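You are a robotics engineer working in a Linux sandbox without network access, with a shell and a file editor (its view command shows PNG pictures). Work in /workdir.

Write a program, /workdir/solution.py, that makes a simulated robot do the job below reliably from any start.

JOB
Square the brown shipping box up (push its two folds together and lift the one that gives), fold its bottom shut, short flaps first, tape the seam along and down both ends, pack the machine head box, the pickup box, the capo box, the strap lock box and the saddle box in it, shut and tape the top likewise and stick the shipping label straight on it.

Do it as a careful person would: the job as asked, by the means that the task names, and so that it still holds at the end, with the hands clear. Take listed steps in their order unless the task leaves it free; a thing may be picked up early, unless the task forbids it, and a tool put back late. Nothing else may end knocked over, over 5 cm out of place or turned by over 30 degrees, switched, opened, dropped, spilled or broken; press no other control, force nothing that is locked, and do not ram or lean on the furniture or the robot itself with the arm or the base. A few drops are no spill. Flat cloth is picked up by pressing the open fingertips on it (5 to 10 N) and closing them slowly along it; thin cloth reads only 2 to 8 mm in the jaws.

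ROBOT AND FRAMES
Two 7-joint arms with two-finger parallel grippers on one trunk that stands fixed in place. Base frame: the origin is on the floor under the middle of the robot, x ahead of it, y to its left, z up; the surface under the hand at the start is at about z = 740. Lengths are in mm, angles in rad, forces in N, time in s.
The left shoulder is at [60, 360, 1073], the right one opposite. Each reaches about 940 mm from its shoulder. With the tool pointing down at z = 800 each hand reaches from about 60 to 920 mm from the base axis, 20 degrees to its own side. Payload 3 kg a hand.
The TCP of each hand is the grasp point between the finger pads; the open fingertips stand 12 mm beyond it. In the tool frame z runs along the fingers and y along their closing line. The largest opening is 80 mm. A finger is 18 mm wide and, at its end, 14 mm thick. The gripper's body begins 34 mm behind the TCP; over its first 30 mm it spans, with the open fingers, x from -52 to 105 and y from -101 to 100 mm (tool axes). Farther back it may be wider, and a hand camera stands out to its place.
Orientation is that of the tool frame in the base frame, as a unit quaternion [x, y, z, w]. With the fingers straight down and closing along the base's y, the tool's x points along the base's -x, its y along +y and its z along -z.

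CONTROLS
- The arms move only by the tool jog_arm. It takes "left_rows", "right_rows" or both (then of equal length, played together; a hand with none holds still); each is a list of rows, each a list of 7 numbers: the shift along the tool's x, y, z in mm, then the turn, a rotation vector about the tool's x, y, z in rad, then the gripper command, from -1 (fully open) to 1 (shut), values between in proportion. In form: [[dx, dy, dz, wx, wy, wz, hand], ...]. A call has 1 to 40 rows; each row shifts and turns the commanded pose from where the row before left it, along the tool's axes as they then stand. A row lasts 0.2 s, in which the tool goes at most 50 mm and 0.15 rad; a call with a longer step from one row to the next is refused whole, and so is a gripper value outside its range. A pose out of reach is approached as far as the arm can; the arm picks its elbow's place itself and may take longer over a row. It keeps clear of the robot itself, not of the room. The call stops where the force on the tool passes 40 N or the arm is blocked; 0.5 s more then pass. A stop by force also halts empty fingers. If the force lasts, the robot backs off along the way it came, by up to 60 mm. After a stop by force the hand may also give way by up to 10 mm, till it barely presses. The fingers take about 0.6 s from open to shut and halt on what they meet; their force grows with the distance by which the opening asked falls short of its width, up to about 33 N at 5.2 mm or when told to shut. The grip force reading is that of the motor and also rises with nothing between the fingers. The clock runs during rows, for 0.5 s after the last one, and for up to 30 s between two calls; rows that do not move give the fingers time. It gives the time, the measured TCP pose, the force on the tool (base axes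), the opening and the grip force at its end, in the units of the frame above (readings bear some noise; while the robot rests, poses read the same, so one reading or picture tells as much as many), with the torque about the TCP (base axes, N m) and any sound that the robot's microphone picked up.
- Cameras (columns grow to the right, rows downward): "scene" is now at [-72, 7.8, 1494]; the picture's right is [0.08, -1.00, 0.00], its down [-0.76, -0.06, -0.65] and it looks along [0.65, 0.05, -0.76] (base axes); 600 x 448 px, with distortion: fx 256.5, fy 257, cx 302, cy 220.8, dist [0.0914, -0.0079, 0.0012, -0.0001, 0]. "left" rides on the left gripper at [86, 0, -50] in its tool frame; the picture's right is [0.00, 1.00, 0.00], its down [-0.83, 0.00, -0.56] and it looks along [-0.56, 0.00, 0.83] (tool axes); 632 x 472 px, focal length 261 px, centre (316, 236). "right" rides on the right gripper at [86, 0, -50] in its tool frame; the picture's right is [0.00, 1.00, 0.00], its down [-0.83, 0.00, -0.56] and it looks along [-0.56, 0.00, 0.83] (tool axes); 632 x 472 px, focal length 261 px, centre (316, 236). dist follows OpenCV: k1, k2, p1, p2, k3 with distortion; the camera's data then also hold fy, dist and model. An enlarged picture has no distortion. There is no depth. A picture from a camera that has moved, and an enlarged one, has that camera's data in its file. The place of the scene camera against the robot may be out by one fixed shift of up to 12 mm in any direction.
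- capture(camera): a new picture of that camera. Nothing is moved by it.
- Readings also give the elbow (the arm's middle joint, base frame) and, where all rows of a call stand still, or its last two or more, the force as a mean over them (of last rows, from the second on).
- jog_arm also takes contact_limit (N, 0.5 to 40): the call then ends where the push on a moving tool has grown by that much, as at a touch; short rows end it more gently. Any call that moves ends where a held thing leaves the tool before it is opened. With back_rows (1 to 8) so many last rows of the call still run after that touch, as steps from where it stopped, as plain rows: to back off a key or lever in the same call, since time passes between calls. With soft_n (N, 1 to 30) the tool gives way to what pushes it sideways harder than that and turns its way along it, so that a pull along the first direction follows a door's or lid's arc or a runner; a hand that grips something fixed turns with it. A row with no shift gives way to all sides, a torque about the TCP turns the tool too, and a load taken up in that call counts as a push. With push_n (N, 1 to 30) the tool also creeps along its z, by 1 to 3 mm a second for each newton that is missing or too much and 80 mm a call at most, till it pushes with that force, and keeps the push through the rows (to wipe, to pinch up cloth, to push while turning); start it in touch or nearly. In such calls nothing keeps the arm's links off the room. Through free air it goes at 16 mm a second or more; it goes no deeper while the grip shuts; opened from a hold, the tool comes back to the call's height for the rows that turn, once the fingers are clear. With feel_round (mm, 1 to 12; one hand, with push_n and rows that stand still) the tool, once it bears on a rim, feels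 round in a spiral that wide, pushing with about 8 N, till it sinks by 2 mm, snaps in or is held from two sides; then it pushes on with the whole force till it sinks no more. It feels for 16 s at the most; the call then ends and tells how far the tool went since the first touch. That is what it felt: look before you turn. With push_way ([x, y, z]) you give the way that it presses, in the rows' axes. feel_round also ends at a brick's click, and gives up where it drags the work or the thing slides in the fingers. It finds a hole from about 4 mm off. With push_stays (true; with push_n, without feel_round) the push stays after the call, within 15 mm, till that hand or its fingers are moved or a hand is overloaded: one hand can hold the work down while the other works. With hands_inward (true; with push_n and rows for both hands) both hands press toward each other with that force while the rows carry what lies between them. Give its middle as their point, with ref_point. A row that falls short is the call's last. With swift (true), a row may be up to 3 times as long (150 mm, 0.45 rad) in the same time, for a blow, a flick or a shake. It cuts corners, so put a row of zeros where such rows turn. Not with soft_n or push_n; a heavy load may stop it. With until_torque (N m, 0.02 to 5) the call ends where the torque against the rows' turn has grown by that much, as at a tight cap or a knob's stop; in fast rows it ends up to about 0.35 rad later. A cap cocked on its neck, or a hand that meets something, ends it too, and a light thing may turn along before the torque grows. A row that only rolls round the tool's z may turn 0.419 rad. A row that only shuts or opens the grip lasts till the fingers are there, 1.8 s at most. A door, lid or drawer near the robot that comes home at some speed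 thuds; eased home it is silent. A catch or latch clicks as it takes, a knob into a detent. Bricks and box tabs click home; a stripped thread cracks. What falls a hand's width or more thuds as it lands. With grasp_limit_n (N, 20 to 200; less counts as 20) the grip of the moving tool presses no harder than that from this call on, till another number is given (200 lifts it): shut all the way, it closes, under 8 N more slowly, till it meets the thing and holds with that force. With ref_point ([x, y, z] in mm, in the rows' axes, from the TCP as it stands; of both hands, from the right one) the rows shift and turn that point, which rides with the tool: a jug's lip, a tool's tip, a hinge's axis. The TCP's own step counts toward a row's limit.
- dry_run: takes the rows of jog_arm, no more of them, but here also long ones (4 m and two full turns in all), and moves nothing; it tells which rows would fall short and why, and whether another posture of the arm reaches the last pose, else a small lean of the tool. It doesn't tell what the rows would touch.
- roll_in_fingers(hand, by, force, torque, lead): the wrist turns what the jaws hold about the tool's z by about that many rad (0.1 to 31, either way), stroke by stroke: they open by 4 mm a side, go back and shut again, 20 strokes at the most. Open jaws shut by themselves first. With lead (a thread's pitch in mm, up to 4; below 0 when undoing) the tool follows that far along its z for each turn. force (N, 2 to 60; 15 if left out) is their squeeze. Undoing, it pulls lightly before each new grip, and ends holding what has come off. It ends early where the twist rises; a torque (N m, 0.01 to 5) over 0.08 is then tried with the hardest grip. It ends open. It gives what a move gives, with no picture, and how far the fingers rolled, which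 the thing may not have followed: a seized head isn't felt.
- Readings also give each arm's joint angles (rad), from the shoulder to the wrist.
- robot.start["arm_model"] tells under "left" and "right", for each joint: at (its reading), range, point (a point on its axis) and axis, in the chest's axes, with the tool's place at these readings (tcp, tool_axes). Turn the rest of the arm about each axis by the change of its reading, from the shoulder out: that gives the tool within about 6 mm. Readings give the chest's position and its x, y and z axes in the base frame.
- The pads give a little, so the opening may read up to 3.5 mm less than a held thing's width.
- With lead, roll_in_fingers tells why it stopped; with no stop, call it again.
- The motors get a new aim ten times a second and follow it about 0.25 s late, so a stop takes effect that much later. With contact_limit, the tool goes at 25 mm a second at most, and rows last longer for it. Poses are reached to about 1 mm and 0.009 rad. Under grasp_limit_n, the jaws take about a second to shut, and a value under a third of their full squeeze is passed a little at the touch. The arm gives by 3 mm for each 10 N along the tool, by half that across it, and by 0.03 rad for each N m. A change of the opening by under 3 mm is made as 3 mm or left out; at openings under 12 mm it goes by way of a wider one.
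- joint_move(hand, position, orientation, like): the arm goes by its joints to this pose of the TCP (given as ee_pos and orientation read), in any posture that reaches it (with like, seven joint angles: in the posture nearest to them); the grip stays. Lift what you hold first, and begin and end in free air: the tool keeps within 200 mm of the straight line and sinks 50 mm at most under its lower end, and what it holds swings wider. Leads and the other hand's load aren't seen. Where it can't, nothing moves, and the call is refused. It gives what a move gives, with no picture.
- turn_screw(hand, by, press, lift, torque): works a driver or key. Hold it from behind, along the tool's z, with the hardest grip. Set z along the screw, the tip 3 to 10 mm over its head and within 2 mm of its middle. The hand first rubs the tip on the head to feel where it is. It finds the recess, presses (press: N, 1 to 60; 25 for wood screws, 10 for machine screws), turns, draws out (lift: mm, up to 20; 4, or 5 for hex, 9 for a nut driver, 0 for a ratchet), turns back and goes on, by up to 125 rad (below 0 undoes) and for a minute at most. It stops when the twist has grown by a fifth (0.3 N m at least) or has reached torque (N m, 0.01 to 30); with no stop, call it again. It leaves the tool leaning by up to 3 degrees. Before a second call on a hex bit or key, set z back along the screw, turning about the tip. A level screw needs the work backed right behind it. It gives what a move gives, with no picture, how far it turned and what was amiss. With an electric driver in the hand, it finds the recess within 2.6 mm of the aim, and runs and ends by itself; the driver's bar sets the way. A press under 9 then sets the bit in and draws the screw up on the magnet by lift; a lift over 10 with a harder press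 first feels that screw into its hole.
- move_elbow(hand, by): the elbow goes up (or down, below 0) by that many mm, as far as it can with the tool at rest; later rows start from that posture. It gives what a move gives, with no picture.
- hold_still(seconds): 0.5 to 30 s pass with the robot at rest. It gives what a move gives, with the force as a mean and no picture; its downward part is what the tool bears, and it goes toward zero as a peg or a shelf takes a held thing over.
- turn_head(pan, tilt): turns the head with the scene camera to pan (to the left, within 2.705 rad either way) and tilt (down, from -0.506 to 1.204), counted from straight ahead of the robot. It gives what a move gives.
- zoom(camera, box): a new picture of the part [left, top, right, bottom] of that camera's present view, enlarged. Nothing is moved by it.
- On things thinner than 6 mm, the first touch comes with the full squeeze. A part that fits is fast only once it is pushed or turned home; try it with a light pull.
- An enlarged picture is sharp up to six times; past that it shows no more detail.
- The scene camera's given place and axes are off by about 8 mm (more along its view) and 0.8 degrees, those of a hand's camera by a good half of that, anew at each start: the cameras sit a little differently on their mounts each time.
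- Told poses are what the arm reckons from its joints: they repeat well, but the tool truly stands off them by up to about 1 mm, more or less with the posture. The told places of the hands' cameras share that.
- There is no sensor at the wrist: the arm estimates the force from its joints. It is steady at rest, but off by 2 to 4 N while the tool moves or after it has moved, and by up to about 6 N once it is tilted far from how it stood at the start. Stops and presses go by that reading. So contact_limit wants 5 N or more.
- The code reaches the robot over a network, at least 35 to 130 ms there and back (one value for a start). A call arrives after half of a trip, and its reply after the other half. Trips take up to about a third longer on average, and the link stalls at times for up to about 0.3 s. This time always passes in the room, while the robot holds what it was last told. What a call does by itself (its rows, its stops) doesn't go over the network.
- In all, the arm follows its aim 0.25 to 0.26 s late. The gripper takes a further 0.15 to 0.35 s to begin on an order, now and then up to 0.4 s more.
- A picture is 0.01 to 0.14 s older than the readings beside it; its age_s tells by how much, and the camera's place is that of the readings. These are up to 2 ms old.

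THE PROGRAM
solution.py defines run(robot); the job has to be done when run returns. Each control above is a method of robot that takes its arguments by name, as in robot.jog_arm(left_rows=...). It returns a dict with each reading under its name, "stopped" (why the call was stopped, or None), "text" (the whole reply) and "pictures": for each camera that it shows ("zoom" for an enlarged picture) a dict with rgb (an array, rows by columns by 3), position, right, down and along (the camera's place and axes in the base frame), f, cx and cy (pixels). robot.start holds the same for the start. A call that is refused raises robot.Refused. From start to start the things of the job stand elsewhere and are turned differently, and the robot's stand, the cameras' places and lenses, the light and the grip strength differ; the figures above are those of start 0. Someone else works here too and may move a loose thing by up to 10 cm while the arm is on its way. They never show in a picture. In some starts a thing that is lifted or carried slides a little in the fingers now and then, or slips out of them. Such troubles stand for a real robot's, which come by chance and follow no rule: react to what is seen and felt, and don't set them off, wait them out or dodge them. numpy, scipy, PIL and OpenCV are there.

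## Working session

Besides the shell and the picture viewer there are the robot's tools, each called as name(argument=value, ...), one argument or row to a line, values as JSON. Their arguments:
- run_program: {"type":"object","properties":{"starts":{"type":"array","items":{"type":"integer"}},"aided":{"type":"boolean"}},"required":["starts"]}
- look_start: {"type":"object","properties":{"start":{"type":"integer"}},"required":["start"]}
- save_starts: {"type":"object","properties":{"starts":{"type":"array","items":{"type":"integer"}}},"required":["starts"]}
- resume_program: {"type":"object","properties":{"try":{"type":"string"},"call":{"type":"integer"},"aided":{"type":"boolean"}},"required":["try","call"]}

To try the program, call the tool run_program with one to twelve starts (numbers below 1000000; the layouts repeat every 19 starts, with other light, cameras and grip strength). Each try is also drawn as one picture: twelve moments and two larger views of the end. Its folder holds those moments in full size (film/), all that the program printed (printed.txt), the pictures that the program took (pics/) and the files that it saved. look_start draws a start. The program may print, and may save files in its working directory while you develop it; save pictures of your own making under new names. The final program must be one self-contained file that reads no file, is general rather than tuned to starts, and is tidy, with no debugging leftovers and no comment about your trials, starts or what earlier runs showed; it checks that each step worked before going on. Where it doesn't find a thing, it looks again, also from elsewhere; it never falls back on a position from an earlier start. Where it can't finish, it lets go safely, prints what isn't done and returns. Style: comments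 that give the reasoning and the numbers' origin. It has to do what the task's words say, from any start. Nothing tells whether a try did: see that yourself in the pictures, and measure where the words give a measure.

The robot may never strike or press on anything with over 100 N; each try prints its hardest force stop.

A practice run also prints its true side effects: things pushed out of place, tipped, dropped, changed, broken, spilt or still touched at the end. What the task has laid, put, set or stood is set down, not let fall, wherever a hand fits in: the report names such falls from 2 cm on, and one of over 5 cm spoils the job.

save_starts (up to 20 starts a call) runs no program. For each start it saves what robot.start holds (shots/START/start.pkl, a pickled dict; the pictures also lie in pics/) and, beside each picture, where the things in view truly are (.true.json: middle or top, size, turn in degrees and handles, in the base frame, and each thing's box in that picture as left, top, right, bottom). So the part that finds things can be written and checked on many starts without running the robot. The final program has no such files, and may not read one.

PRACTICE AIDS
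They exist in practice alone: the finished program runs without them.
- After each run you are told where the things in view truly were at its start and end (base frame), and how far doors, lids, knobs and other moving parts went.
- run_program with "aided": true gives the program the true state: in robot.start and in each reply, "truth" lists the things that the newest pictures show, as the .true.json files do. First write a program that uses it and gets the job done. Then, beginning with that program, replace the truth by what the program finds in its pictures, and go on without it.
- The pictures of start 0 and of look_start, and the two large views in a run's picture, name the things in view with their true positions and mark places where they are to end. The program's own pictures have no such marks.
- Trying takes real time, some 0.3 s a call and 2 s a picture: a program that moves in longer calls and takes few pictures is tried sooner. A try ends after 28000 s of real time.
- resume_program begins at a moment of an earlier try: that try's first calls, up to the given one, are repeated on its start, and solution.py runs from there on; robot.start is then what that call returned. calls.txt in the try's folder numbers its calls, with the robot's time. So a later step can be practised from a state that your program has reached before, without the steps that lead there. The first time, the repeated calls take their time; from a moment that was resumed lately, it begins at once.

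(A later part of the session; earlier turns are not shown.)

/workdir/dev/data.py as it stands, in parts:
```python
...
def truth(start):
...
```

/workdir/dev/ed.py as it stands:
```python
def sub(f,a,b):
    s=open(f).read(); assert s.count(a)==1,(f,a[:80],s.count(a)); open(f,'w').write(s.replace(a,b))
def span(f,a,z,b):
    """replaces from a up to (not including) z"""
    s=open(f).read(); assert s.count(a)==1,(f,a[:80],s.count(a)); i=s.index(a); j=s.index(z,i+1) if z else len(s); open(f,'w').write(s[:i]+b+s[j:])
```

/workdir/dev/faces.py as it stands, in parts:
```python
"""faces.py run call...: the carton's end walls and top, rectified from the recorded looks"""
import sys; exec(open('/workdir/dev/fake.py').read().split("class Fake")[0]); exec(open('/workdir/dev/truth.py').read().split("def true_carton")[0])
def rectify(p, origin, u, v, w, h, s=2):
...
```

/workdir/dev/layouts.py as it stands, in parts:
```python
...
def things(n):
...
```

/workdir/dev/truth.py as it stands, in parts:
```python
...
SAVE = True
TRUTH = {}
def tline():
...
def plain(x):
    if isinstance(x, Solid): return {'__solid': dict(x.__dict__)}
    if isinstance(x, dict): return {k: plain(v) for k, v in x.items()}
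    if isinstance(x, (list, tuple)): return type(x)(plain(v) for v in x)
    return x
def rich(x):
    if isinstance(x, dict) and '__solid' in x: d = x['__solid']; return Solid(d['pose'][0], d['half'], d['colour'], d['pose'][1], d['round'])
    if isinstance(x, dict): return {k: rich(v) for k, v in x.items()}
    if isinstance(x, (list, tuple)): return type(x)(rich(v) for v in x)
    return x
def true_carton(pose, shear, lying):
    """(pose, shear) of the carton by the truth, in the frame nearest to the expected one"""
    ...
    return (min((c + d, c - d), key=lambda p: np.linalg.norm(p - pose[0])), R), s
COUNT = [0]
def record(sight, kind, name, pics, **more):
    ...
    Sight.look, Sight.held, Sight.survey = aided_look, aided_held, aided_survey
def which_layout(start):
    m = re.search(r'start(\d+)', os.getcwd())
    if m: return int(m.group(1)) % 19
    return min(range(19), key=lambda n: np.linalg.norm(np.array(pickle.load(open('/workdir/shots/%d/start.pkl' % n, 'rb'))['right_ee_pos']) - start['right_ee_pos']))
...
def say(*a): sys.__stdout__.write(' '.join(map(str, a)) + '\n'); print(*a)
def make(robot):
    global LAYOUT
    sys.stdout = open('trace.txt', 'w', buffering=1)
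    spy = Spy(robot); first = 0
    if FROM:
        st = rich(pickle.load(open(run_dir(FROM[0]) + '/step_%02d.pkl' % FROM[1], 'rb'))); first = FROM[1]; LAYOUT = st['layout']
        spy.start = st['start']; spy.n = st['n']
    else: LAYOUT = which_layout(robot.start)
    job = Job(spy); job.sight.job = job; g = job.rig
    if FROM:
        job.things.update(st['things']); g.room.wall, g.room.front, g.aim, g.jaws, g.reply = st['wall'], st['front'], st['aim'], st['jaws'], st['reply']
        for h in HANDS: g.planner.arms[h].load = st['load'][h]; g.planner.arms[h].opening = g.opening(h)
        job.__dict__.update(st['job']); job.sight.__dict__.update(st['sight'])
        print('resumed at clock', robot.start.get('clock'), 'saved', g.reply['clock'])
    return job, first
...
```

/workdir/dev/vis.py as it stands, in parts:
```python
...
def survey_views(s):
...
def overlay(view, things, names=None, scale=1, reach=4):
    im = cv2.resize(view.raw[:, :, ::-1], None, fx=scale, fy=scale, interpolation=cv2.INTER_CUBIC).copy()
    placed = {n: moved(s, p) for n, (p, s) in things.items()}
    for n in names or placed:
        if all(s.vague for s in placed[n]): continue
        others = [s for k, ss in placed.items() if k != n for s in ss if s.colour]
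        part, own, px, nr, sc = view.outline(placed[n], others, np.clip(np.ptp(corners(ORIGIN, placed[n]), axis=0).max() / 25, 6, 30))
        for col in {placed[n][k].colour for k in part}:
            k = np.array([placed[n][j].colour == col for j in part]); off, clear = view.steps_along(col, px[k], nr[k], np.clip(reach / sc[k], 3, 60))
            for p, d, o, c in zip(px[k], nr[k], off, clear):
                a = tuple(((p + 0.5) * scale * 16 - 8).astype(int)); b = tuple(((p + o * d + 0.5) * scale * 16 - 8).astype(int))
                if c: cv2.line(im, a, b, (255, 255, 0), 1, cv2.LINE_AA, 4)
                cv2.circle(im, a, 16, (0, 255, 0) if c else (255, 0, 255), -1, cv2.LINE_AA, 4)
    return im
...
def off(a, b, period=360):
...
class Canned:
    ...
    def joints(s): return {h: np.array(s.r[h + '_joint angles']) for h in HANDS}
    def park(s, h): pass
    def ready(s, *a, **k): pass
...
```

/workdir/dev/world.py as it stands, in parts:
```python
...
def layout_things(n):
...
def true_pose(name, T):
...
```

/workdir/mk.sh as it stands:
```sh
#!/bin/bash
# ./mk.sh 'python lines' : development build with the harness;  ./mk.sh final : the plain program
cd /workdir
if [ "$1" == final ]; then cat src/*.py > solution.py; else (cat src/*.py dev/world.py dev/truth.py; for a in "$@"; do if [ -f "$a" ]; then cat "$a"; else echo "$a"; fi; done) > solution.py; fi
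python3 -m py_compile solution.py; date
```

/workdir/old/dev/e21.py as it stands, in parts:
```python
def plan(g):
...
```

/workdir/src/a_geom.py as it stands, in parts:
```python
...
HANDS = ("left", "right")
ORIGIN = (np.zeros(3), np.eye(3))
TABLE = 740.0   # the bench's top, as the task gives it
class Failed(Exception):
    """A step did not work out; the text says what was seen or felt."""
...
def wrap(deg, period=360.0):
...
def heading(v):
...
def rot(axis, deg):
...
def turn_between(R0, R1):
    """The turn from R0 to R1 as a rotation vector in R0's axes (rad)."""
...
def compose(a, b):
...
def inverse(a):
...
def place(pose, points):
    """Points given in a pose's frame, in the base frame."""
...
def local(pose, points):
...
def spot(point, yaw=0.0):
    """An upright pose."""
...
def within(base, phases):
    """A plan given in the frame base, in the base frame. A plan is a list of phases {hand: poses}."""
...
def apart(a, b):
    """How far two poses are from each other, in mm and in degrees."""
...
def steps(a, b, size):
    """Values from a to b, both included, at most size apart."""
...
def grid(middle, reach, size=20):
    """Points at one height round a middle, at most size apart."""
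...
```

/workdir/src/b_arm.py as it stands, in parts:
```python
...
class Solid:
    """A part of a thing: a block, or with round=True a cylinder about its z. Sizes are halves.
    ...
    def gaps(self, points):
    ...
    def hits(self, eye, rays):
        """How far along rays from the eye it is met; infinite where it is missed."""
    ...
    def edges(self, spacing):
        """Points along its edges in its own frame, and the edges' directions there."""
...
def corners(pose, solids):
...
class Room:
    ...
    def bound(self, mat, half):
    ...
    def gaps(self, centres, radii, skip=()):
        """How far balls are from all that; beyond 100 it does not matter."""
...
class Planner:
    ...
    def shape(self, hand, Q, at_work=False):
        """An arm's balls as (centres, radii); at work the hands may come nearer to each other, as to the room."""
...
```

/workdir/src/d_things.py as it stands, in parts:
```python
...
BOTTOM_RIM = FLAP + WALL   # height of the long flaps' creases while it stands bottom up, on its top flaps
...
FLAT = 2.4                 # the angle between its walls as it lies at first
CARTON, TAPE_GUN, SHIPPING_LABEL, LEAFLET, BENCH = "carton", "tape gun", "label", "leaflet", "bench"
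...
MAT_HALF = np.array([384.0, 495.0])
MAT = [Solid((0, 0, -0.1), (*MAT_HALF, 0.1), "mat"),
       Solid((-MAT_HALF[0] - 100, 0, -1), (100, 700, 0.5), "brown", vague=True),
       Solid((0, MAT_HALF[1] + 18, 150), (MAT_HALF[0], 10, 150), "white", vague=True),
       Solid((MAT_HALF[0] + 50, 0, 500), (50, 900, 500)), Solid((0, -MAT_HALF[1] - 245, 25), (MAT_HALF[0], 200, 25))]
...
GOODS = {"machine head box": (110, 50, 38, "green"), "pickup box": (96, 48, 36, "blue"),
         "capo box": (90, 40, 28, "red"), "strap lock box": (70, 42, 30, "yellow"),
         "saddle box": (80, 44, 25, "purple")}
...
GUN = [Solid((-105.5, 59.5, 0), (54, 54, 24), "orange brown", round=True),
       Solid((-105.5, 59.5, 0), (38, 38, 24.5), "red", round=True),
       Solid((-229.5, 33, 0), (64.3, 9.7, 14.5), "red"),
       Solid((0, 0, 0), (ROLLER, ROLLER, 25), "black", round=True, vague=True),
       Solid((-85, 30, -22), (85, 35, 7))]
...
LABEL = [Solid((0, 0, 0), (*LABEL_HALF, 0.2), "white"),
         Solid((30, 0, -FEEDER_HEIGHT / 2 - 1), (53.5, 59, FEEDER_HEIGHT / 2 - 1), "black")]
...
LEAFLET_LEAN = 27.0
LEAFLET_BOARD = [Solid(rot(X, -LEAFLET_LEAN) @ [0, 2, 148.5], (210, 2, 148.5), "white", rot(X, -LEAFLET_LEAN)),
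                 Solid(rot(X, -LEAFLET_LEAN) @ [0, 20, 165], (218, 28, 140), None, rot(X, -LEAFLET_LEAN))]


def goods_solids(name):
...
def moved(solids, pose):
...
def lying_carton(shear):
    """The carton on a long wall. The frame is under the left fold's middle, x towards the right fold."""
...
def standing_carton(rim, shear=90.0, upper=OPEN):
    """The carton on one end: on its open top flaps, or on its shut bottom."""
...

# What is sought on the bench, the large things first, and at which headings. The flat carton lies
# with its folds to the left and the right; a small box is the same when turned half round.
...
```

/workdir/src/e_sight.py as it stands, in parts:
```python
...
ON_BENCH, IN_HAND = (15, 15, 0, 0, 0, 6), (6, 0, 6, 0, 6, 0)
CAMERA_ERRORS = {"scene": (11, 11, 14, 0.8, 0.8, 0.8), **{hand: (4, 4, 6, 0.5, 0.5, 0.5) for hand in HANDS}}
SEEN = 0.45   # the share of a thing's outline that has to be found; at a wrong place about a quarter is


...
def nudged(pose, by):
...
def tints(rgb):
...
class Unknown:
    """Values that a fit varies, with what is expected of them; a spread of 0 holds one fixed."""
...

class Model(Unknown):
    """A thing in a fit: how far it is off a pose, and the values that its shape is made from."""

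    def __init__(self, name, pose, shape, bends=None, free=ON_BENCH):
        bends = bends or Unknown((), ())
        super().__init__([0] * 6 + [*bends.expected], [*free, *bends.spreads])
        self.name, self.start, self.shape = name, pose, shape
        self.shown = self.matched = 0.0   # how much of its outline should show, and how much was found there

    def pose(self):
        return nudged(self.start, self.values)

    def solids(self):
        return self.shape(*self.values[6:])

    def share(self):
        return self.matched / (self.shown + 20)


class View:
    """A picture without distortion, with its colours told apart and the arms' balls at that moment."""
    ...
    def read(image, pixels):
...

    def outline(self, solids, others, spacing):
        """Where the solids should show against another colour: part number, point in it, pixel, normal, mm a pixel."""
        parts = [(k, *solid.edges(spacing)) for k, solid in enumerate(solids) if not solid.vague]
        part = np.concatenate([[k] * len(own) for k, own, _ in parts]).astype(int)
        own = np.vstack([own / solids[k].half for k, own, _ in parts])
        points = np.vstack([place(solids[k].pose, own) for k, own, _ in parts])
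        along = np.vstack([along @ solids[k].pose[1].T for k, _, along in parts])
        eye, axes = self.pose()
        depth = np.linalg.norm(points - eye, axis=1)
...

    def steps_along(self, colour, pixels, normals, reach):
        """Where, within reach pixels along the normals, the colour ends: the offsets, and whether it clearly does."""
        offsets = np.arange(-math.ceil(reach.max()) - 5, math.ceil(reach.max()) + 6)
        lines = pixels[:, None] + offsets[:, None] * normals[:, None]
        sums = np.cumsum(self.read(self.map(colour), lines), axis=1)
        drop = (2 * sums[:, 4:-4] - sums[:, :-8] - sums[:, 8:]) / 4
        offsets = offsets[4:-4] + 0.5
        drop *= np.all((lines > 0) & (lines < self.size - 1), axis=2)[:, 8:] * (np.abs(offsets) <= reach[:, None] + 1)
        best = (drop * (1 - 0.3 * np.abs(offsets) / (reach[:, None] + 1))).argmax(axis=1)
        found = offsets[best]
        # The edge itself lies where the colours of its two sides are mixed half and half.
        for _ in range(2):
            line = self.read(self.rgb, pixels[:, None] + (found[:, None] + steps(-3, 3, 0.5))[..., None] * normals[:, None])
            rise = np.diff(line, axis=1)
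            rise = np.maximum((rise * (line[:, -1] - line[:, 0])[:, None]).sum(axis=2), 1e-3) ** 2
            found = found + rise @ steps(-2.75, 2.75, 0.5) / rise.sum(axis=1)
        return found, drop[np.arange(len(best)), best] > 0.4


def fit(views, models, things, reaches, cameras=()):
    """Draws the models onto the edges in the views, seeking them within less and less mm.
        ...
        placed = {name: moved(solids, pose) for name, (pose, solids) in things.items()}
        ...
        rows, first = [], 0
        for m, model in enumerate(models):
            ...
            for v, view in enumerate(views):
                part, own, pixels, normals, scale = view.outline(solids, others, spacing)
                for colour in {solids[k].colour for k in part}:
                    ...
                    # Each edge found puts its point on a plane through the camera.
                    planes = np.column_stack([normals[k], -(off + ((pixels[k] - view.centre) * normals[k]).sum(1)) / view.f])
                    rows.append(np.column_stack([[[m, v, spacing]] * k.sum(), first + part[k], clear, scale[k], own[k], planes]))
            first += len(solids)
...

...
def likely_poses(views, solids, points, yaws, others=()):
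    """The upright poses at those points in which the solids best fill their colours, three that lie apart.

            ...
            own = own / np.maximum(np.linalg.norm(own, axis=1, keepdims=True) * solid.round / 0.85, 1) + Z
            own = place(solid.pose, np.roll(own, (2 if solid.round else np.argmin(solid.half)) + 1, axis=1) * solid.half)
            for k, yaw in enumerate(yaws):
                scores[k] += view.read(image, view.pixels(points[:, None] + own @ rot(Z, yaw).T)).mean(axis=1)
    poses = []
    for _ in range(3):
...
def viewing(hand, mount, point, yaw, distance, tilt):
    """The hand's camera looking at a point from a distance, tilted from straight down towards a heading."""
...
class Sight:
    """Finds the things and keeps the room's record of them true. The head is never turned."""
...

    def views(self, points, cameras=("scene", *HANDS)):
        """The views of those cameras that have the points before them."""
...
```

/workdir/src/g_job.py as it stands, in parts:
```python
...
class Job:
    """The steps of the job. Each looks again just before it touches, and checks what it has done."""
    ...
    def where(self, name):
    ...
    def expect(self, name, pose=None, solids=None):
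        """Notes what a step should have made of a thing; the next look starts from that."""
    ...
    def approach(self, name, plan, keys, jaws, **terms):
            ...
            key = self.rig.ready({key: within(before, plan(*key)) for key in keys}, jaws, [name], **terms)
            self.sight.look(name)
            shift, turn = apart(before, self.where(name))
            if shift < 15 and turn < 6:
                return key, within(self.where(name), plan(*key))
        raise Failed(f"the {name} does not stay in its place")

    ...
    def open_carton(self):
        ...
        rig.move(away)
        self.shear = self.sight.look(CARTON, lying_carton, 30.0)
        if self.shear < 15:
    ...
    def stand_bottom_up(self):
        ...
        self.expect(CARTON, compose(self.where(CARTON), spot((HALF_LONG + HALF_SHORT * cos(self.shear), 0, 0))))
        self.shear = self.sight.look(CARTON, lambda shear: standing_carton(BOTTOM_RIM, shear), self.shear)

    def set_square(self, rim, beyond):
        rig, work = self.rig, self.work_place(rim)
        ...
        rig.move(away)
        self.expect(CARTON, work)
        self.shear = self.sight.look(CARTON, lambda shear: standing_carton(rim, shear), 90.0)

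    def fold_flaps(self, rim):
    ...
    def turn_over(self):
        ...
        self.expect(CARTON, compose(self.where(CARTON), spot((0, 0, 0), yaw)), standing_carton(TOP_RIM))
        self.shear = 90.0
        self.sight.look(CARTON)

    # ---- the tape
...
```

```bash
cd /workdir && PYTHONPATH=dev python3 - <<'E'
from ed import *
f = 'src/e_sight.py'
sub(f, '''SEEN = 0.45   # the share of a thing's outline that has to be found; at a wrong place about a quarter is
''', '''# The share of a thing's outline that has to be found, and that at which the search for it ends.
SEEN, SURE = 0.5, 0.8
STRAY = 120.0   # how far someone else may have moved a thing, with a margin
''')
span(f, 'class Model(Unknown):', '    def pose(self):\n        return nudged(self.start', '''class Model(Unknown):
    """A thing in a fit: how far it is off a pose, and the angles that its shape is made from."""

    def __init__(self, name, pose, shape, angles=(), free=ON_BENCH):
        super().__init__([0] * 6 + [*angles], [*free] + [15] * len(angles))
        self.name, self.start, self.shape = name, pose, shape
        self.shown = self.matched = 0.0   # how much of its outline should show, and how much was found there

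''')
span(f, '    def outline(self, solids, others, spacing):', '    def steps_along', '''    def shows(self, points):
        """Whether points are in the picture and not behind an arm."""
        eye, axes = self.pose()
        depth = np.linalg.norm(points - eye, axis=1, keepdims=True)
        pixels, centres, radii = self.pixels(points), self.balls[:, :3] - eye, self.balls[:, 3]
        along = (points - eye) / depth @ centres.T
        nearest = np.clip(along, 0, depth - 10)
        return (np.all((pixels > 6) & (pixels < self.size - 7), axis=1) & ((points - eye) @ axes[:, 2] > 20)
                & np.all(nearest * (nearest - 2 * along) + (centres ** 2).sum(axis=1) > radii ** 2, axis=1))

    def outline(self, solids, others, spacing):
        """Points at which the solids should show against another colour.

        For each: its part, its place in that, its pixel, the outward normal, the mm of a pixel, the edge's direction.
        """
        parts = [(k, *solid.edges(spacing)) for k, solid in enumerate(solids) if not solid.vague]
        part = np.concatenate([[k] * len(own) for k, own, _ in parts]).astype(int)
        own = np.vstack([own / solids[k].half for k, own, _ in parts])
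        points = np.vstack([place(solids[k].pose, own) for k, own, _ in parts])
        along = np.vstack([along @ solids[k].pose[1].T for k, _, along in parts])
        eye, axes = self.pose()
        depth = np.linalg.norm(points - eye, axis=1)
        rays = (points - eye) / depth[:, None]
        across = np.cross(rays, along)
        sine = np.linalg.norm(across, axis=1)
        across /= sine[:, None] + 1e-9
        pixels, scale = self.pixels(points), (points - eye) @ axes[:, 2] / self.f
        # Just inside the edge the part itself has to be met first, and for a few pixels outside nothing like it.
        everything = solids + others
        words = [set((solid.colour or "").split()) for solid in everything]
        alike = np.array([[bool(a & b) for b in words] + [False] for a in words[:len(solids)]])
        sides, usable = np.zeros(len(part)), self.shows(points) & (sine > 0.35)
        for side in (-1, 1):
            good = usable.copy()
            for offset in (-0.3, 0.3, 1 + 3 * scale):
                ways = rays + side * (offset / depth)[:, None] * across
                reach = np.array([solid.hits(eye, ways) for solid in everything] + [np.full(len(part), 9e3)])
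                first = reach.argmin(axis=0)
                good &= (first == part if np.all(offset < 0)
                         else ~alike[part, first] & (reach.min(axis=0) > depth - 3 - 2 * offset))
            sides[good] = side
        run = self.pixels(points + along) - pixels
        normals = run[:, ::-1] * [1, -1] / (np.linalg.norm(run, axis=1, keepdims=True) + 1e-9)
        normals *= np.sign(((self.pixels(points + sides[:, None] * across) - pixels) * normals).sum(1))[:, None]
        return [values[sides != 0] for values in (part, own, pixels, normals, scale, along @ axes)]

''')
sub(f, 'part, own, pixels, normals, scale = view.outline(solids, others, spacing)', 'part, own, pixels, normals, scale, along = view.outline(solids, others, spacing)')
sub(f, '''                    planes = np.column_stack([normals[k], -(off + ((pixels[k] - view.centre) * normals[k]).sum(1)) / view.f])
''', '''                    planes = np.cross(np.insert(pixels[k] + off[:, None] * normals[k] - view.centre, 2, view.f, axis=1), along[k])
                    planes /= np.linalg.norm(planes, axis=1, keepdims=True)
''')
sub(f, '''            own = place(solid.pose, np.roll(own, (2 if solid.round else np.argmin(solid.half)) + 1, axis=1) * solid.half)
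''', '''            own = place(solid.pose, np.roll(own, (2 if solid.round else np.argmin(solid.half)) + 1, axis=1) * solid.half)
            for other in solids:   # not those that lie under a part of another colour
                own = own[(other.gaps(own + 0.7 * Z) > 0.7) | (other.colour == solid.colour)]
''')
span(f, '    def views(self, points, cameras=', None, '''    def views(self, points, cameras=None):
        """The views of those cameras that have the points before them."""
        found = []
        for camera in cameras or self.mats:
            picture = self.picture(camera, points)
            if picture is None:
                continue
            if camera not in self.mats:   # a camera's first picture is a wide one, with the mat as its bluest part
                tint = tints(cv2.blur(picture["rgb"].astype(np.float32), (5, 5))).reshape(-1, 3)
                bluest = np.median(tint[tint[:, 0] < np.percentile(tint[:, 0], 15)], axis=0)
                self.mats[camera] = np.median(tint[np.abs(tint - bluest)[:, :2].max(axis=1) < 0.07], axis=0)
            balls = []
            for hand, q in self.rig.joints().items():
                centres, radii, link = self.rig.planner.arms[hand].balls(q[None], loaded=False)
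                balls.append(np.column_stack([centres[0], radii])[(link == 8) | (hand != camera)])
            found.append(View(picture, self.errors[camera], self.mats[camera], np.vstack(balls)))
        return found

    def round_about(self, name, cameras=None):
        """Views of a thing's noted place and of all that it may have been moved to."""
        return self.views(np.vstack([corners(*self.things[name]) + 90 * way for way in (X, -X, Y, -Y)]), cameras)

    def over_bench(self, cameras=None):
        return self.views(self.on_mat(), cameras)

    def on_mat(self):
        points = grid(np.zeros(3), MAT_HALF[1], 10)
        return place(self.things[BENCH][0], points[np.abs(points[:, 0]) < MAT_HALF[0]])

    def sweep(self, views, name, points):
        """A thing's likely poses with its middle over one of the points."""
        (_, R), solids = self.things[name]
        hull = corners(ORIGIN, solids)
        centred = spot(-np.array([*hull.mean(axis=0)[:2], hull[:, 2].min()]))
        others = [solid for other, (pose, parts) in self.things.items() if other != name
                  for solid in moved(parts, pose) if solid.colour not in (None, "mat")]
        yaws = heading(R[:, 0]) + steps(-THINGS[name][1], THINGS[name][1], 7.5)
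        own = [solid for solid in moved(solids, centred) if solid.colour]
        return [compose(pose, centred) for pose in likely_poses(views, own, points, yaws, others)]

    def look(self, name, shape=None, guesses=((),), cameras=None):
        """Looks at a thing, and round about if it is not at its noted place. Notes and gives its fit, or gives None.

        With a shape, the angles that this is made from are measured too, starting from each of the guesses.
        """
        pose, solids = self.things[name]
        views, hull, models = self.round_about(name, cameras), corners(pose, solids), []
        reach = np.clip(np.ptp(hull, axis=0).max() / 12, 16, 32)

        def attempt(pose, angles):
            if not any(model.share() > SURE for model in models):
                models.append(Model(name, pose, shape or (lambda: solids), angles))
                fit(views, models[-1:], self.things, (reach, reach / 2, 5, 3))

        for angles in guesses:
            attempt(pose, angles)
        best = max(models, key=Model.share)
        if best.share() < SURE:
            for other in self.sweep(views, name, grid(np.array([*hull.mean(axis=0)[:2], hull[:, 2].min()]), STRAY, 8)):
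                attempt(other, guesses[0])
            best = max(models, key=lambda model: model.share() + 0.1 * (model is best))
        if best.share() > SEEN:
            best.views, self.things[name] = views, (best.pose(), best.solids())
            return best
        return None

    def scan(self, name, cameras=None):
        """Looks at the places on the whole bench that are most like a thing; gives its fit or None."""
        noted, found = self.things[name], []
        for pose in self.sweep(self.over_bench(cameras), name, self.on_mat()):
            if not any(model.share() > SURE or apart(pose, model.pose())[0] < 60 for model in found):
                self.things[name] = (pose, noted[1])
                found += filter(None, [self.look(name, cameras=cameras)])
        best = max(found, key=Model.share, default=None)
        self.things[name] = (best.pose(), noted[1]) if best else noted
        return best

    def face(self, hand, point, yaw):
        """Brings a hand's camera high over a point, looking a little towards a heading."""
        self.rig.ready({(turn, tilt): viewing(hand, self.mounts[hand], point, yaw + turn, 350, tilt)
                        for tilt in (25, 35, 15) for turn in (0, 20, -20, 40, -40)}, {})

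    def seek(self, name):
        """Searches for a thing with the head, the arms out of its way, and then with each hand from above."""
        for hand in HANDS:
            self.rig.park(hand)
        found = self.scan(name, ["scene"])
        for hand, y in zip(HANDS, (250, -150)):
            if not found:
                self.face(hand, np.array([620, y, TABLE + 60]), 0)
                found = self.scan(name, [hand])
        if not found:
            raise Failed(f"the {name} is not to be seen")
        return found

    def look_round(self):
        """Brings the record of the loose things up to date, as far as the head sees them."""
        for name in self.things:
            if name not in (BENCH, CARTON):
                self.look(name, cameras=["scene"])

    def held(self, name, hand, solids, grip):
        """The hand's pose in the frame of the thing it holds, which may have slid or turned between the pads."""
        tool, own = self.rig.pose(hand), moved(solids, inverse(grip))
        model = Model(name, tool, lambda: own, free=IN_HAND)
        fit(self.views(corners(tool, own)), [model], self.things, (16, 8, 5, 3))
        return compose(grip, compose(inverse(model.pose()), tool)) if model.share() > SEEN else grip

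    def survey(self):
        """Finds the bench and all things on it, and works out how each camera truly sits.

        The cameras' told places would be 25 mm off at the bench. Seen by each hand from two sides,
        the flat carton ties all of them to the arms, to about 1 mm.
        """
        rig = self.rig
        for hand in HANDS:
            rig.park(hand)
        self.things.clear()
        self.things[BENCH] = (spot((700, 40, TABLE)), MAT)
        views = self.over_bench(["scene"])
        pose = likely_poses(views, MAT[:1], grid(self.things[BENCH][0][0], 240), steps(-24, 24, 3))[0]
        models = [Model(BENCH, pose, lambda: MAT, free=(50, 50, 0, 0, 0, 6))]
        fit(views, models, self.things, (120, 60, 30, 12, 6), [self.errors["scene"]])
        if models[0].share() < SEEN:
            raise Failed("the bench is not to be seen")
        self.things[BENCH] = (models[0].pose(), MAT)
        rig.room.bound(models[0].pose(), MAT_HALF)
        for name, (solids, _) in THINGS.items():
            self.things[name] = (spot(-TABLE * Z, -90), solids)   # out of the way until it is found
            models.append(self.seek(name))
            views += models[-1].views
        folds = place(self.things[CARTON][0], [[100, 0, 0], [300, 0, 0]])
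        for hand, point, side in zip(HANDS, folds, (-1, 1)):
            for yaw in (90 * side, -90 * side):
                self.face(hand, point, yaw)
                views += self.over_bench([hand])
        rig.park("right")
        fit(views, models[1:2], self.things, (35, 20, 10), self.errors.values())
        for model in models:
            fit(views[:1], [model], self.things, (25, 12))
        fit(views, models, self.things, (8, 4, 3), self.errors.values())
        self.things.update({model.name: (model.pose(), model.solids()) for model in models})
        rig.room.bound(models[0].pose(), MAT_HALF)
        self.models = models
''')
f = 'src/d_things.py'
sub(f, '''                 Solid(rot(X, -LEAFLET_LEAN) @ [0, 20, 165], (218, 28, 140), None, rot(X, -LEAFLET_LEAN))]
''', '''                 Solid(rot(X, -LEAFLET_LEAN) @ [0, 20, 165], (218, 28, 140), None, rot(X, -LEAFLET_LEAN)),
                 Solid((0, -14, 0), (210, 8, 0.1), "mat", vague=True)]   # this tells it from the white wall
''')
span(f, '# What is sought on the bench', None, '''# What is sought on the bench, the large things first, and by how much each may be turned. The flat
# carton lies with its folds to the left and the right; a small box is the same when turned half round.
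THINGS = {CARTON: (lying_carton(FLAT), 45), LEAFLET: (LEAFLET_BOARD, 45), TAPE_GUN: (GUN, 180),
          SHIPPING_LABEL: (LABEL, 180), **{name: (goods_solids(name), 90) for name in GOODS}}
''')
E
sed -i 's/part, own, px, nr, sc = view.outline/part, own, px, nr, sc, _ = view.outline/' dev/vis.py
python3 - <<'E'
import re
s = open('/workdir/dev/truth.py').read()
s = s.replace("d['colour'], d['pose'][1], d['round'])", "d['colour'], d['pose'][1], d['round'], d.get('vague', False))")
open('/workdir/dev/truth.py', 'w').write(s)
E
cat > /tmp/b.py <<'E'
exec(open('/workdir/dev/vis.py').read())
for s in eval(sys.argv[1]):
    views, errors = survey_views(s); v = views[1]; things = {}
    pose = likely_poses([v], MAT[:1], grid(np.array([700, 40, TABLE]), 240), steps(-24, 24, 3))[0]
    mat = Model(BENCH, pose, lambda: MAT, free=(50, 50, 0, 0, 0, 6)); out = [s, pose[0][:2], heading(pose[1][:, 0])]
    fit([v], [mat], things, (120, 60, 30, 12, 6), [errors['scene']]); out += ['|', mat.pose()[0][:2], errors['scene'].values, '%.2f' % mat.share()]
    print(*out)
E
python3 /tmp/b.py 'range(19,40,2)'
```

```text
19 [700.  60.] 0.0 | [701.8  52.4] [-0.4  0.4  0.7  0.3  0.2 -0.2] 0.79
21 [700. 140.] 0.0 | [700.3 149.2] [ 0.4  5.7  9.9 -0.2  0.3 -0.2] 0.67
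23 [740.  40.] 0.0 | [754.8  38.8] [-0.1  5.2  7.5  0.7 -0.1  0.1] 0.74
25 [760.  20.] 0.0 | [748.2  30.7] [ 0.6  3.6  7.8 -0.5 -0.2  0.3] 0.79
27 [660.  40.] 0.0 | [660.3  47.6] [ 0.4  2.5  4.2  0.2 -0.4  0.4] 0.76
29 [760.  40.] 0.0 | [751.5  43. ] [ 0.2  5.7 10.8 -0.2 -0.5  0.5] 0.79
31 [640.  20.] 0.0 | [653.3  34.5] [0.6 6.2 7.5 0.2 0.1 0. ] 0.66
33 [760.  40.] 0.0 | [753.   37.1] [-0.1  2.2  4.8 -0.1  0.2 -0.2] 0.73
35 [880. 100.] 0.0 | [860.8  92.5] [-0.2  9.9 18.1  0.1 -0.2  0.1] 0.73
37 [760.  20.] 0.0 | [855.4  39.2] [ 0.3 10.1  5.3  1.5 -0.3  0.3] 0.71
39 [640.  20.] 0.0 | [652.9  44.5] [ 1.1  7.5 13.7  1.  -0.3  0.4] 0.76
```

```bash
cd /workdir && PYTHONPATH=dev python3 - <<'E'
from ed import *
f = 'src/e_sight.py'
sub(f, 'def scan(self, name, cameras=None):', 'def scan(self, name, cameras, *form):')
sub(f, 'found += filter(None, [self.look(name, cameras=cameras)])', 'found += filter(None, [self.look(name, *form, cameras=cameras)])')
sub(f, 'self.things[name] = (best.pose(), noted[1]) if best else noted', 'self.things[name] = (best.pose(), best.solids()) if best else noted')
sub(f, 'def seek(self, name):', 'def seek(self, name, *form):')
sub(f, 'self.scan(name, ["scene"])', 'self.scan(name, ["scene"], *form)')
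sub(f, 'self.scan(name, [hand])', 'self.scan(name, [hand], *form)')
sub(f, '    def look_round(self):', '''    def find(self, name, *form):
        """Looks at a thing, from elsewhere if need be; gives the angles of its shape."""
        return (self.look(name, *form) or self.seek(name, *form)).values[6:]

    def look_round(self):''')
f = 'src/g_job.py'
sub(f, '''            self.sight.look(name)
            shift, turn = apart(before, self.where(name))
            if shift < 15 and turn < 6:
                return key, within(self.where(name), plan(*key))
''', '''            if not self.sight.look(name):
                self.sight.seek(name)
            elif np.all(np.less(apart(before, self.where(name)), (15, 6))):
                return key, within(self.where(name), plan(*key))
''')
sub(f, 'self.shear = self.sight.look(CARTON, lying_carton, 30.0)', 'self.shear, = self.sight.find(CARTON, lying_carton, [(30,), (45,), (15,), (FLAT,)])')
sub(f, 'self.shear = self.sight.look(CARTON, lambda shear: standing_carton(BOTTOM_RIM, shear), self.shear)', '''self.see_shear(BOTTOM_RIM, self.shear)''')
sub(f, '''        self.expect(CARTON, work)
        self.shear = self.sight.look(CARTON, lambda shear: standing_carton(rim, shear), 90.0)
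''', '''        self.expect(CARTON, work)
        self.see_shear(rim, 90)
''')
sub(f, '    def set_square(self, rim, beyond):', '''    def see_shear(self, rim, guess):
        self.expect(CARTON, solids=standing_carton(rim, guess))
        self.shear, = self.sight.find(CARTON, lambda shear: standing_carton(rim, shear), [(guess,), (guess - 15,), (guess + 15,)])

    def set_square(self, rim, beyond):''')
sub(f, '''        self.shear = 90.0
        self.sight.look(CARTON)
''', '''        self.shear = 90.0
        self.sight.find(CARTON)
''')
f = 'dev/truth.py'
span(f, 'COUNT = [0]', 'def which_layout', '''def pack_view(v): return dict(rgb=cv2.imencode('.png', v.raw)[1].tobytes(), pic=v.pic, balls=v.balls, camera=v.camera, error=v.error.values.copy(), mat=v.mat)
_View = View.__init__; SHOWN = []
def view_init(v, picture, error, mat, balls):
    _View(v, picture, error, mat, balls); v.raw = np.ascontiguousarray(picture['rgb']); v.pic = {k: x for k, x in picture.items() if k != 'rgb'}; v.mat = mat
    v.camera = [c for c, e in JOB.sight.errors.items() if e is error][0]; SHOWN.append(v)
View.__init__ = view_init
def record(sight, kind, name, **more):
    g = sight.rig
    if SAVE: pickle.dump(plain(dict(kind=kind, name=name, views=[pack_view(v) for v in SHOWN], things=dict(sight.things), truth=dict(TRUTH), call=g.robot.n, **more)), open('look_%04d.pkl' % g.robot.n, 'wb'))
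def versus(name, pose, solids, shear=None):
    if name == CARTON:
        got = true_carton(pose, shear or JOB.shear, corners(pose, solids)[:, 2].max() < TABLE + 185 and pose[0][2] < TABLE + 1 and abs(corners(ORIGIN, solids).mean(0)[0]) > 50); new = got and got[0]
    else: new = true_pose(name, TRUTH)
    if new is None: return 'no truth'
    c = corners(ORIGIN, solids).mean(0) * [1, 1, 0]
    return 'ERR %s %.1f' % (local(pose, place(new, c))[:2] - c[:2], wrap(heading(new[1][:, 0]) - heading(pose[1][:, 0]), 180 if name in GOODS else 360))
_look, _held, _survey = Sight.look, Sight.held, Sight.survey
def told_look(s, name, *a, **k):
    before = s.things[name]; TRUTH.clear(); SHOWN.clear(); t0 = time.time(); m = _look(s, name, *a, **k); quiet = sys._getframe(1).f_code.co_name == 'look_round'
    if quiet and (not m or apart(before[0], m.pose())[0] < 6): return m
    record(s, 'look', name, before=before)
    if not m: print('   look #%d %s UNSEEN %s' % (s.rig.robot.n, name, [v.camera for v in SHOWN])); return m
    print('   look #%d %s %s share %.2f of %.0f moved %s %.1f' % (s.rig.robot.n, name, ''.join(v.camera[0] for v in SHOWN), m.share(), m.shown, local(before[0], m.pose()[0])[:2], wrap(heading(m.pose()[1][:, 0]) - heading(before[0][1][:, 0]))),
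          m.values[6:] if len(m.values) > 6 else '', versus(name, m.pose(), m.solids(), m.values[6] if len(m.values) == 7 else None), tline() if name == CARTON else '', '%.0fs' % (time.time() - t0))
    return m
def told_held(s, name, hand, solids, grip):
    TRUTH.clear(); SHOWN.clear(); new = _held(s, name, hand, solids, grip); tool = s.rig.pose(hand); pose = compose(tool, inverse(new))
    record(s, 'held', name, tool=tool, grip=grip, solids=solids); t = TRUTH.get('red tape gun' if name == TAPE_GUN else name); d = compose(grip, inverse(new))
    print('   held #%d' % s.rig.robot.n, name, 'UNSEEN' if new is grip else ('shift %s turn %s' % (d[0], np.degrees(turn_between(np.eye(3), d[1])))), 'ERR %s' % (local(pose, t['centre']) - ([-141.5, 50.5, 0] if name == TAPE_GUN else solids[0].pose[0])) if t else '')
    return new
def told_survey(s):
    _survey(s); TRUTH.update(layout_things(LAYOUT))
    say('survey', ' '.join('%s %s (%.2f)' % (m.name[:4], '%d %d %.1f' % (*m.pose()[0][:2], heading(m.pose()[1][:, 0])) if m.name in (BENCH, LEAFLET) else versus(m.name, m.pose(), m.solids())[4:], m.share()) for m in s.models)); del s.models
    print({c: e.values for c, e in s.errors.items()})
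Sight.look, Sight.held, Sight.survey = told_look, told_held, told_survey
''')
sub(f, "    if isinstance(x, Solid): return {'__solid': dict(x.__dict__)}\n", "    if isinstance(x, Solid): return {'__solid': dict(x.__dict__)}\n    if isinstance(x, Unknown): return {'__unknown': dict(x.__dict__)}\n")
sub(f, "def rich(x):\n", "def rich(x):\n    if isinstance(x, dict) and '__unknown' in x: u = Unknown((), ()); u.__dict__.update(x['__unknown']); return u\n")
sub(f, "    global LAYOUT\n", "    global LAYOUT, JOB\n")
sub(f, "job = Job(spy); job.sight.job = job; g = job.rig", "JOB = job = Job(spy); g = job.rig")
E
./mk.sh 'UNTIL=0'
```

```text
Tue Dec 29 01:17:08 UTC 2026
```

run_program(
  starts=[41,43,45,50],
  aided=true,
)

```text
start 41: the program ran to its end; ended at 57 s after 40 calls; force stops 0; side effects: none; picture: runs/079_start41/film.png
truly, at the start (base frame, mm): brown shipping box middle [535.0, 171.0, 742.0], turned -90.0 degrees; machine head box middle [510.0, 380.0, 759.0], turned -86.0 degrees; brown shipping box inside top [490.0, 171.0, 829.0], turned -90.0 degrees; pickup box middle [407.0, 358.0, 758.0], turned 89.0 degrees; capo box middle [626.0, 448.0, 754.0], turned -21.0 degrees; strap lock box middle [722.0, 413.0, 755.0], turned -74.0 degrees; saddle box middle [731.0, 27.0, 752.0], turned -78.0 degrees; shipping label middle [680.0, -380.0, 815.0], turned -90.0 degrees; brown shipping box back top flap middle [629.0, -1.0, 752.0], turned to 0.0 degrees (shut 90.0, open 0.0); brown shipping box back wall middle [535.0, -1.0, 752.0], turned to 178.0 degrees (shut 90.0, open 0.0); brown shipping box left bottom flap middle [445.0, 200.0, 749.0], turned to 0.0 degrees (shut 90.0, open 0.0); brown shipping box front top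 flap middle [629.0, 171.0, 742.0], turned to 0.0 degrees (shut 90.0, open 0.0); red tape gun middle [549.0, -216.0, 769.0], turned 2.0 degrees; brown shipping box left wall middle [535.0, 200.0, 749.0], turned to 2.0 degrees (shut 90.0, open 0.0); brown shipping box left top flap middle [625.0, 200.0, 749.0], turned to 0.0 degrees (shut 90.0, open 0.0); brown shipping box back bottom flap middle [441.0, -1.0, 752.0], turned to 0.0 degrees (shut 90.0, open 0.0)
truly, at the end (base frame, mm): brown shipping box middle [535.0, 171.0, 742.0], turned -90.0 degrees; machine head box middle [510.0, 380.0, 759.0], turned -86.0 degrees; brown shipping box inside top [490.0, 171.0, 829.0], turned -90.0 degrees; pickup box middle [407.0, 358.0, 758.0], turned 89.0 degrees; capo box middle [626.0, 448.0, 754.0], turned -21.0 degrees; strap lock box middle [722.0, 413.0, 755.0], turned -74.0 degrees; saddle box middle [731.0, 27.0, 752.0], turned -78.0 degrees; shipping label middle [680.0, -380.0, 815.0], turned -90.0 degrees
truly, parts that move: brown shipping box back top flap turns from 90 (shut) to 0 (open) degrees: 0 at the start, 0 to 0 on the way, 0 at the end; brown shipping box back wall turns from 90 (shut) to 0 (open) degrees: 178 at the start, 178 to 178 on the way, 178 at the end; brown shipping box left bottom flap turns from 90 (shut) to 0 (open) degrees: 0 at the start, 0 to 0 on the way, 0 at the end; brown shipping box front top flap turns from 90 (shut) to 0 (open) degrees: 0 at the start, 0 to 0 on the way, 0 at the end; brown shipping box left wall turns from 90 (shut) to 0 (open) degrees: 2 at the start, 2 to 2 on the way, 2 at the end; brown shipping box left top flap turns from 90 (shut) to 0 (open) degrees: 0 at the start, 0 to 0 on the way, 0 at the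 end; brown shipping box back bottom flap turns from 90 (shut) to 0 (open) degrees: 0 at the start, 0 to 0 on the way, 0 at the end; brown shipping box front bottom flap turns from 90 (shut) to 0 (open) degrees: 0 at the start, 0 to 0 on the way, 0 at the end
survey benc 753 44 0.1 (0.96) cart [ 0.5 -0.5] -0.1 (1.00) leaf 876 131 -90.0 (0.98) tape [-1.9 -2.1] -0.2 (0.86) labe [-30.    2.3] -179.9 (0.57) mach [-0.5  0.4] -0.2 (0.85) pick [-0.6 -0.2] -0.2 (0.78) capo [0.2 0.9] -0.1 (0.77) stra [ 0.1 -0.5] -0.9 (0.80) sadd [1.2 0. ] 0.1 (0.79)

start 43: the program ran to its end; ended at 81 s after 59 calls; force stops 0; side effects: none; picture: runs/079_start43/film.png
truly, at the start (base frame, mm): brown shipping box middle [545.0, 154.0, 742.0], turned -111.0 degrees; machine head box middle [466.0, 447.0, 759.0], turned 77.0 degrees; brown shipping box inside top [503.0, 169.0, 829.0], turned -111.0 degrees; pickup box middle [367.0, 376.0, 758.0], turned -101.0 degrees; capo box middle [723.0, 410.0, 754.0], turned -135.0 degrees; strap lock box middle [612.0, 436.0, 755.0], turned -180.0 degrees; saddle box middle [782.0, 246.0, 752.0], turned 165.0 degrees; shipping label middle [750.0, -374.0, 815.0], turned -52.0 degrees; brown shipping box back top flap middle [572.0, -40.0, 752.0], turned to 0.0 degrees (shut 90.0, open 0.0); brown shipping box back wall middle [484.0, -7.0, 752.0], turned to 178.0 degrees (shut 90.0, open 0.0); red tape gun middle [602.0, -175.0, 769.0], turned -2.0 degrees; brown shipping box front top flap middle [633.0, 120.0, 742.0], turned to 0.0 degrees (shut 90.0, open 0.0); brown shipping box back bottom flap middle [396.0, 26.0, 752.0], turned to 0.0 degrees (shut 90.0, open 0.0); brown shipping box left top flap middle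 [640.0, 149.0, 749.0], turned to 0.0 degrees (shut 90.0, open 0.0); brown shipping box left wall middle [555.0, 181.0, 749.0], turned to 2.0 degrees (shut 90.0, open 0.0); brown shipping box left bottom flap middle [470.0, 213.0, 749.0], turned to 0.0 degrees (shut 90.0, open 0.0)
truly, at the end (base frame, mm): brown shipping box middle [545.0, 154.0, 742.0], turned -111.0 degrees; machine head box middle [466.0, 447.0, 759.0], turned 77.0 degrees; brown shipping box inside top [503.0, 169.0, 829.0], turned -111.0 degrees; pickup box middle [367.0, 376.0, 758.0], turned -101.0 degrees; capo box middle [723.0, 410.0, 754.0], turned -135.0 degrees; strap lock box middle [612.0, 436.0, 755.0], turned -180.0 degrees; saddle box middle [782.0, 246.0, 752.0], turned 165.0 degrees; shipping label middle [750.0, -374.0, 815.0], turned -52.0 degrees
truly, parts that move: brown shipping box back top flap turns from 90 (shut) to 0 (open) degrees: 0 at the start, 0 to 0 on the way, 0 at the end; brown shipping box back wall turns from 90 (shut) to 0 (open) degrees: 178 at the start, 178 to 178 on the way, 178 at the end; brown shipping box front top flap turns from 90 (shut) to 0 (open) degrees: 0 at the start, 0 to 0 on the way, 0 at the end; brown shipping box back bottom flap turns from 90 (shut) to 0 (open) degrees: 0 at the start, 0 to 0 on the way, 0 at the end; brown shipping box left top flap turns from 90 (shut) to 0 (open) degrees: 0 at the start, 0 to 0 on the way, 0 at the end; brown shipping box left wall turns from 90 (shut) to 0 (open) degrees: 2 at the start, 2 to 2 on the way, 2 at the end; brown shipping box left bottom flap turns from 90 (shut) to 0 (open) degrees: 0 at the start, 0 to 0 on the way, 0 at the end; brown shipping box front bottom flap turns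 from 90 (shut) to 0 (open) degrees: 0 at the start, 0 to 0 on the way, 0 at the end
survey benc 701 41 -0.0 (0.93) cart [-1.1  0.7] -0.2 (0.95) leaf 883 213 -88.6 (0.99) tape [ 0.7 -0.1] -0.4 (0.88) labe [ 0.9 -1. ] -0.3 (0.71) mach [-2.1  0.3] 0.1 (0.72) pick [-2.   0.5] 0.0 (0.74) capo [-2.5  0. ] -0.2 (0.67) stra [-2.3 -2.9] -0.7 (0.76) sadd [1.6 2.4] -0.1 (0.78)

start 45: the program ran to its end; ended at 62 s after 44 calls; force stops 0; side effects: none; picture: runs/079_start45/film.png
truly, at the start (base frame, mm): brown shipping box middle [535.0, 171.0, 742.0], turned -90.0 degrees; machine head box middle [717.0, 415.0, 759.0], turned 73.0 degrees; brown shipping box inside top [490.0, 171.0, 829.0], turned -90.0 degrees; pickup box middle [402.0, 385.0, 758.0], turned 135.0 degrees; capo box middle [596.0, 448.0, 754.0], turned -57.0 degrees; strap lock box middle [803.0, 151.0, 755.0], turned 128.0 degrees; saddle box middle [788.0, -21.0, 752.0], turned -13.0 degrees; shipping label middle [680.0, -380.0, 815.0], turned -90.0 degrees; red tape gun middle [548.0, -216.0, 769.0], turned 2.0 degrees; brown shipping box back top flap middle [629.0, -1.0, 752.0], turned to 0.0 degrees (shut 90.0, open 0.0); brown shipping box back wall middle [535.0, -1.0, 752.0], turned to 178.0 degrees (shut 90.0, open 0.0); brown shipping box back bottom flap middle [441.0, -1.0, 752.0], turned to 0.0 degrees (shut 90.0, open 0.0); label feeder middle [706.0, -380.0, 777.0], turned -90.0 degrees; brown shipping box left wall middle [535.0, 200.0, 749.0], turned to 2.0 degrees (shut 90.0, open 0.0); brown shipping box left bottom flap middle [445.0, 200.0, 749.0], turned to 0.0 degrees (shut 90.0, open 0.0); brown shipping box left top flap middle [626.0, 200.0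, 749.0], turned to 0.0 degrees (shut 90.0, open 0.0)
truly, at the end (base frame, mm): brown shipping box middle [535.0, 171.0, 742.0], turned -90.0 degrees; machine head box middle [717.0, 415.0, 759.0], turned 73.0 degrees; brown shipping box inside top [490.0, 171.0, 829.0], turned -90.0 degrees; pickup box middle [402.0, 385.0, 758.0], turned 135.0 degrees; capo box middle [596.0, 448.0, 754.0], turned -57.0 degrees; strap lock box middle [803.0, 151.0, 755.0], turned 128.0 degrees; saddle box middle [788.0, -21.0, 752.0], turned -13.0 degrees; shipping label middle [680.0, -380.0, 815.0], turned -90.0 degrees
truly, parts that move: brown shipping box back top flap turns from 90 (shut) to 0 (open) degrees: 0 at the start, 0 to 0 on the way, 0 at the end; brown shipping box back wall turns from 90 (shut) to 0 (open) degrees: 178 at the start, 178 to 178 on the way, 178 at the end; brown shipping box back bottom flap turns from 90 (shut) to 0 (open) degrees: 0 at the start, 0 to 0 on the way, 0 at the end; brown shipping box left wall turns from 90 (shut) to 0 (open) degrees: 2 at the start, 2 to 2 on the way, 2 at the end; brown shipping box left bottom flap turns from 90 (shut) to 0 (open) degrees: 0 at the start, 0 to 0 on the way, 0 at the end; brown shipping box left top flap turns from 90 (shut) to 0 (open) degrees: 0 at the start, 0 to 0 on the way, 0 at the end; brown shipping box front top flap turns from 90 (shut) to 0 (open) degrees: 0 at the start, 0 to 0 on the way, 0 at the end; brown shipping box front bottom flap turns from 90 (shut) to 0 (open) degrees: 0 at the start, 0 to 0 on the way, 0 at the end
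survey benc 752 42 0.0 (0.96) cart [-1.3  0.2] -0.0 (1.00) leaf 875 129 -90.0 (0.99) tape [-0.2 -0.4] -0.1 (0.87) labe [-30.6   0.3] -179.9 (0.56) mach [-2.1  0.5] 0.1 (0.82) pick [-1.7  2.3] 0.4 (0.73) capo [-1.9  2.1] 0.6 (0.70) stra [-0.5  1.1] -0.2 (0.78) sadd [0.1 1. ] -0.3 (0.74)

start 50: the program ran to its end; ended at 78 s after 53 calls; force stops 0; side effects: none; picture: runs/079_start50/film.png
truly, at the start (base frame, mm): brown shipping box middle [372.0, 176.0, 742.0], turned -91.0 degrees; machine head box middle [415.0, 397.0, 759.0], turned -90.0 degrees; brown shipping box inside top [327.0, 177.0, 829.0], turned -91.0 degrees; pickup box middle [320.0, 425.0, 758.0], turned 25.0 degrees; capo box middle [485.0, 365.0, 754.0], turned 77.0 degrees; strap lock box middle [664.0, 444.0, 755.0], turned 172.0 degrees; saddle box middle [632.0, 67.0, 752.0], turned 167.0 degrees; shipping label middle [584.0, -415.0, 815.0], turned -74.0 degrees; brown shipping box back wall middle [369.0, 4.0, 752.0], turned to 178.0 degrees (shut 90.0, open 0.0); brown shipping box back top flap middle [463.0, 3.0, 752.0], turned to 0.0 degrees (shut 90.0, open 0.0); brown shipping box left wall middle [373.0, 205.0, 749.0], turned to 2.0 degrees (shut 90.0, open 0.0); brown shipping box left top flap middle [463.0, 204.0, 749.0], turned to 0.0 degrees (shut 90.0, open 0.0); brown shipping box back bottom flap middle [275.0, 6.0, 752.0], turned to 0.0 degrees (shut 90.0, open 0.0); brown shipping box left bottom flap middle [282.0, 207.0, 749.0], turned to 0.0 degrees (shut 90.0, open 0.0); brown shipping box front top flap middle [466.0, 174.0, 742.0], turned to 0.0 degrees (shut 90.0, open 0.0); brown shipping box front bottom flap middle [278.0,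 178.0, 742.0], turned to 0.0 degrees (shut 90.0, open 0.0)
truly, at the end (base frame, mm): brown shipping box middle [372.0, 176.0, 742.0], turned -91.0 degrees; machine head box middle [415.0, 397.0, 759.0], turned -90.0 degrees; brown shipping box inside top [327.0, 177.0, 829.0], turned -91.0 degrees; pickup box middle [320.0, 425.0, 758.0], turned 25.0 degrees; capo box middle [485.0, 365.0, 754.0], turned 77.0 degrees; strap lock box middle [664.0, 444.0, 755.0], turned 172.0 degrees; saddle box middle [632.0, 67.0, 752.0], turned 167.0 degrees; shipping label middle [584.0, -415.0, 815.0], turned -74.0 degrees; brown shipping box left bottom flap middle [282.0, 207.0, 749.0], turned to 0.0 degrees (shut 90.0, open 0.0)
truly, parts that move: brown shipping box back wall turns from 90 (shut) to 0 (open) degrees: 178 at the start, 178 to 178 on the way, 178 at the end; brown shipping box back top flap turns from 90 (shut) to 0 (open) degrees: 0 at the start, 0 to 0 on the way, 0 at the end; brown shipping box left wall turns from 90 (shut) to 0 (open) degrees: 2 at the start, 2 to 2 on the way, 2 at the end; brown shipping box left top flap turns from 90 (shut) to 0 (open) degrees: 0 at the start, 0 to 0 on the way, 0 at the end; brown shipping box back bottom flap turns from 90 (shut) to 0 (open) degrees: 0 at the start, 0 to 0 on the way, 0 at the end; brown shipping box left bottom flap turns from 90 (shut) to 0 (open) degrees: 0 at the start, 0 to 0 on the way, 0 at the end; brown shipping box front top flap turns from 90 (shut) to 0 (open) degrees: 0 at the start, 0 to 0 on the way, 0 at the end; brown shipping box front bottom flap turns from 90 (shut) to 0 (open) degrees: 0 at the start, 0 to 0 on the way, 0 at the end
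survey benc 652 42 -0.1 (0.94) cart [-0.1 -0.9] 0.1 (1.00) leaf 785 99 -75.5 (0.99) tape [-0.8 -1.4] -0.0 (0.85) labe [-0.1 -1. ] 0.5 (0.70) mach [-1.2 -0.3] 0.2 (0.75) pick [ 0.7 -2.4] 0.5 (0.64) capo [-0.9 -1. ] 0.6 (0.79) stra [ 0.6 -1.4] -0.3 (0.80) sadd [0.1 0.2] 0.3 (0.79)
```

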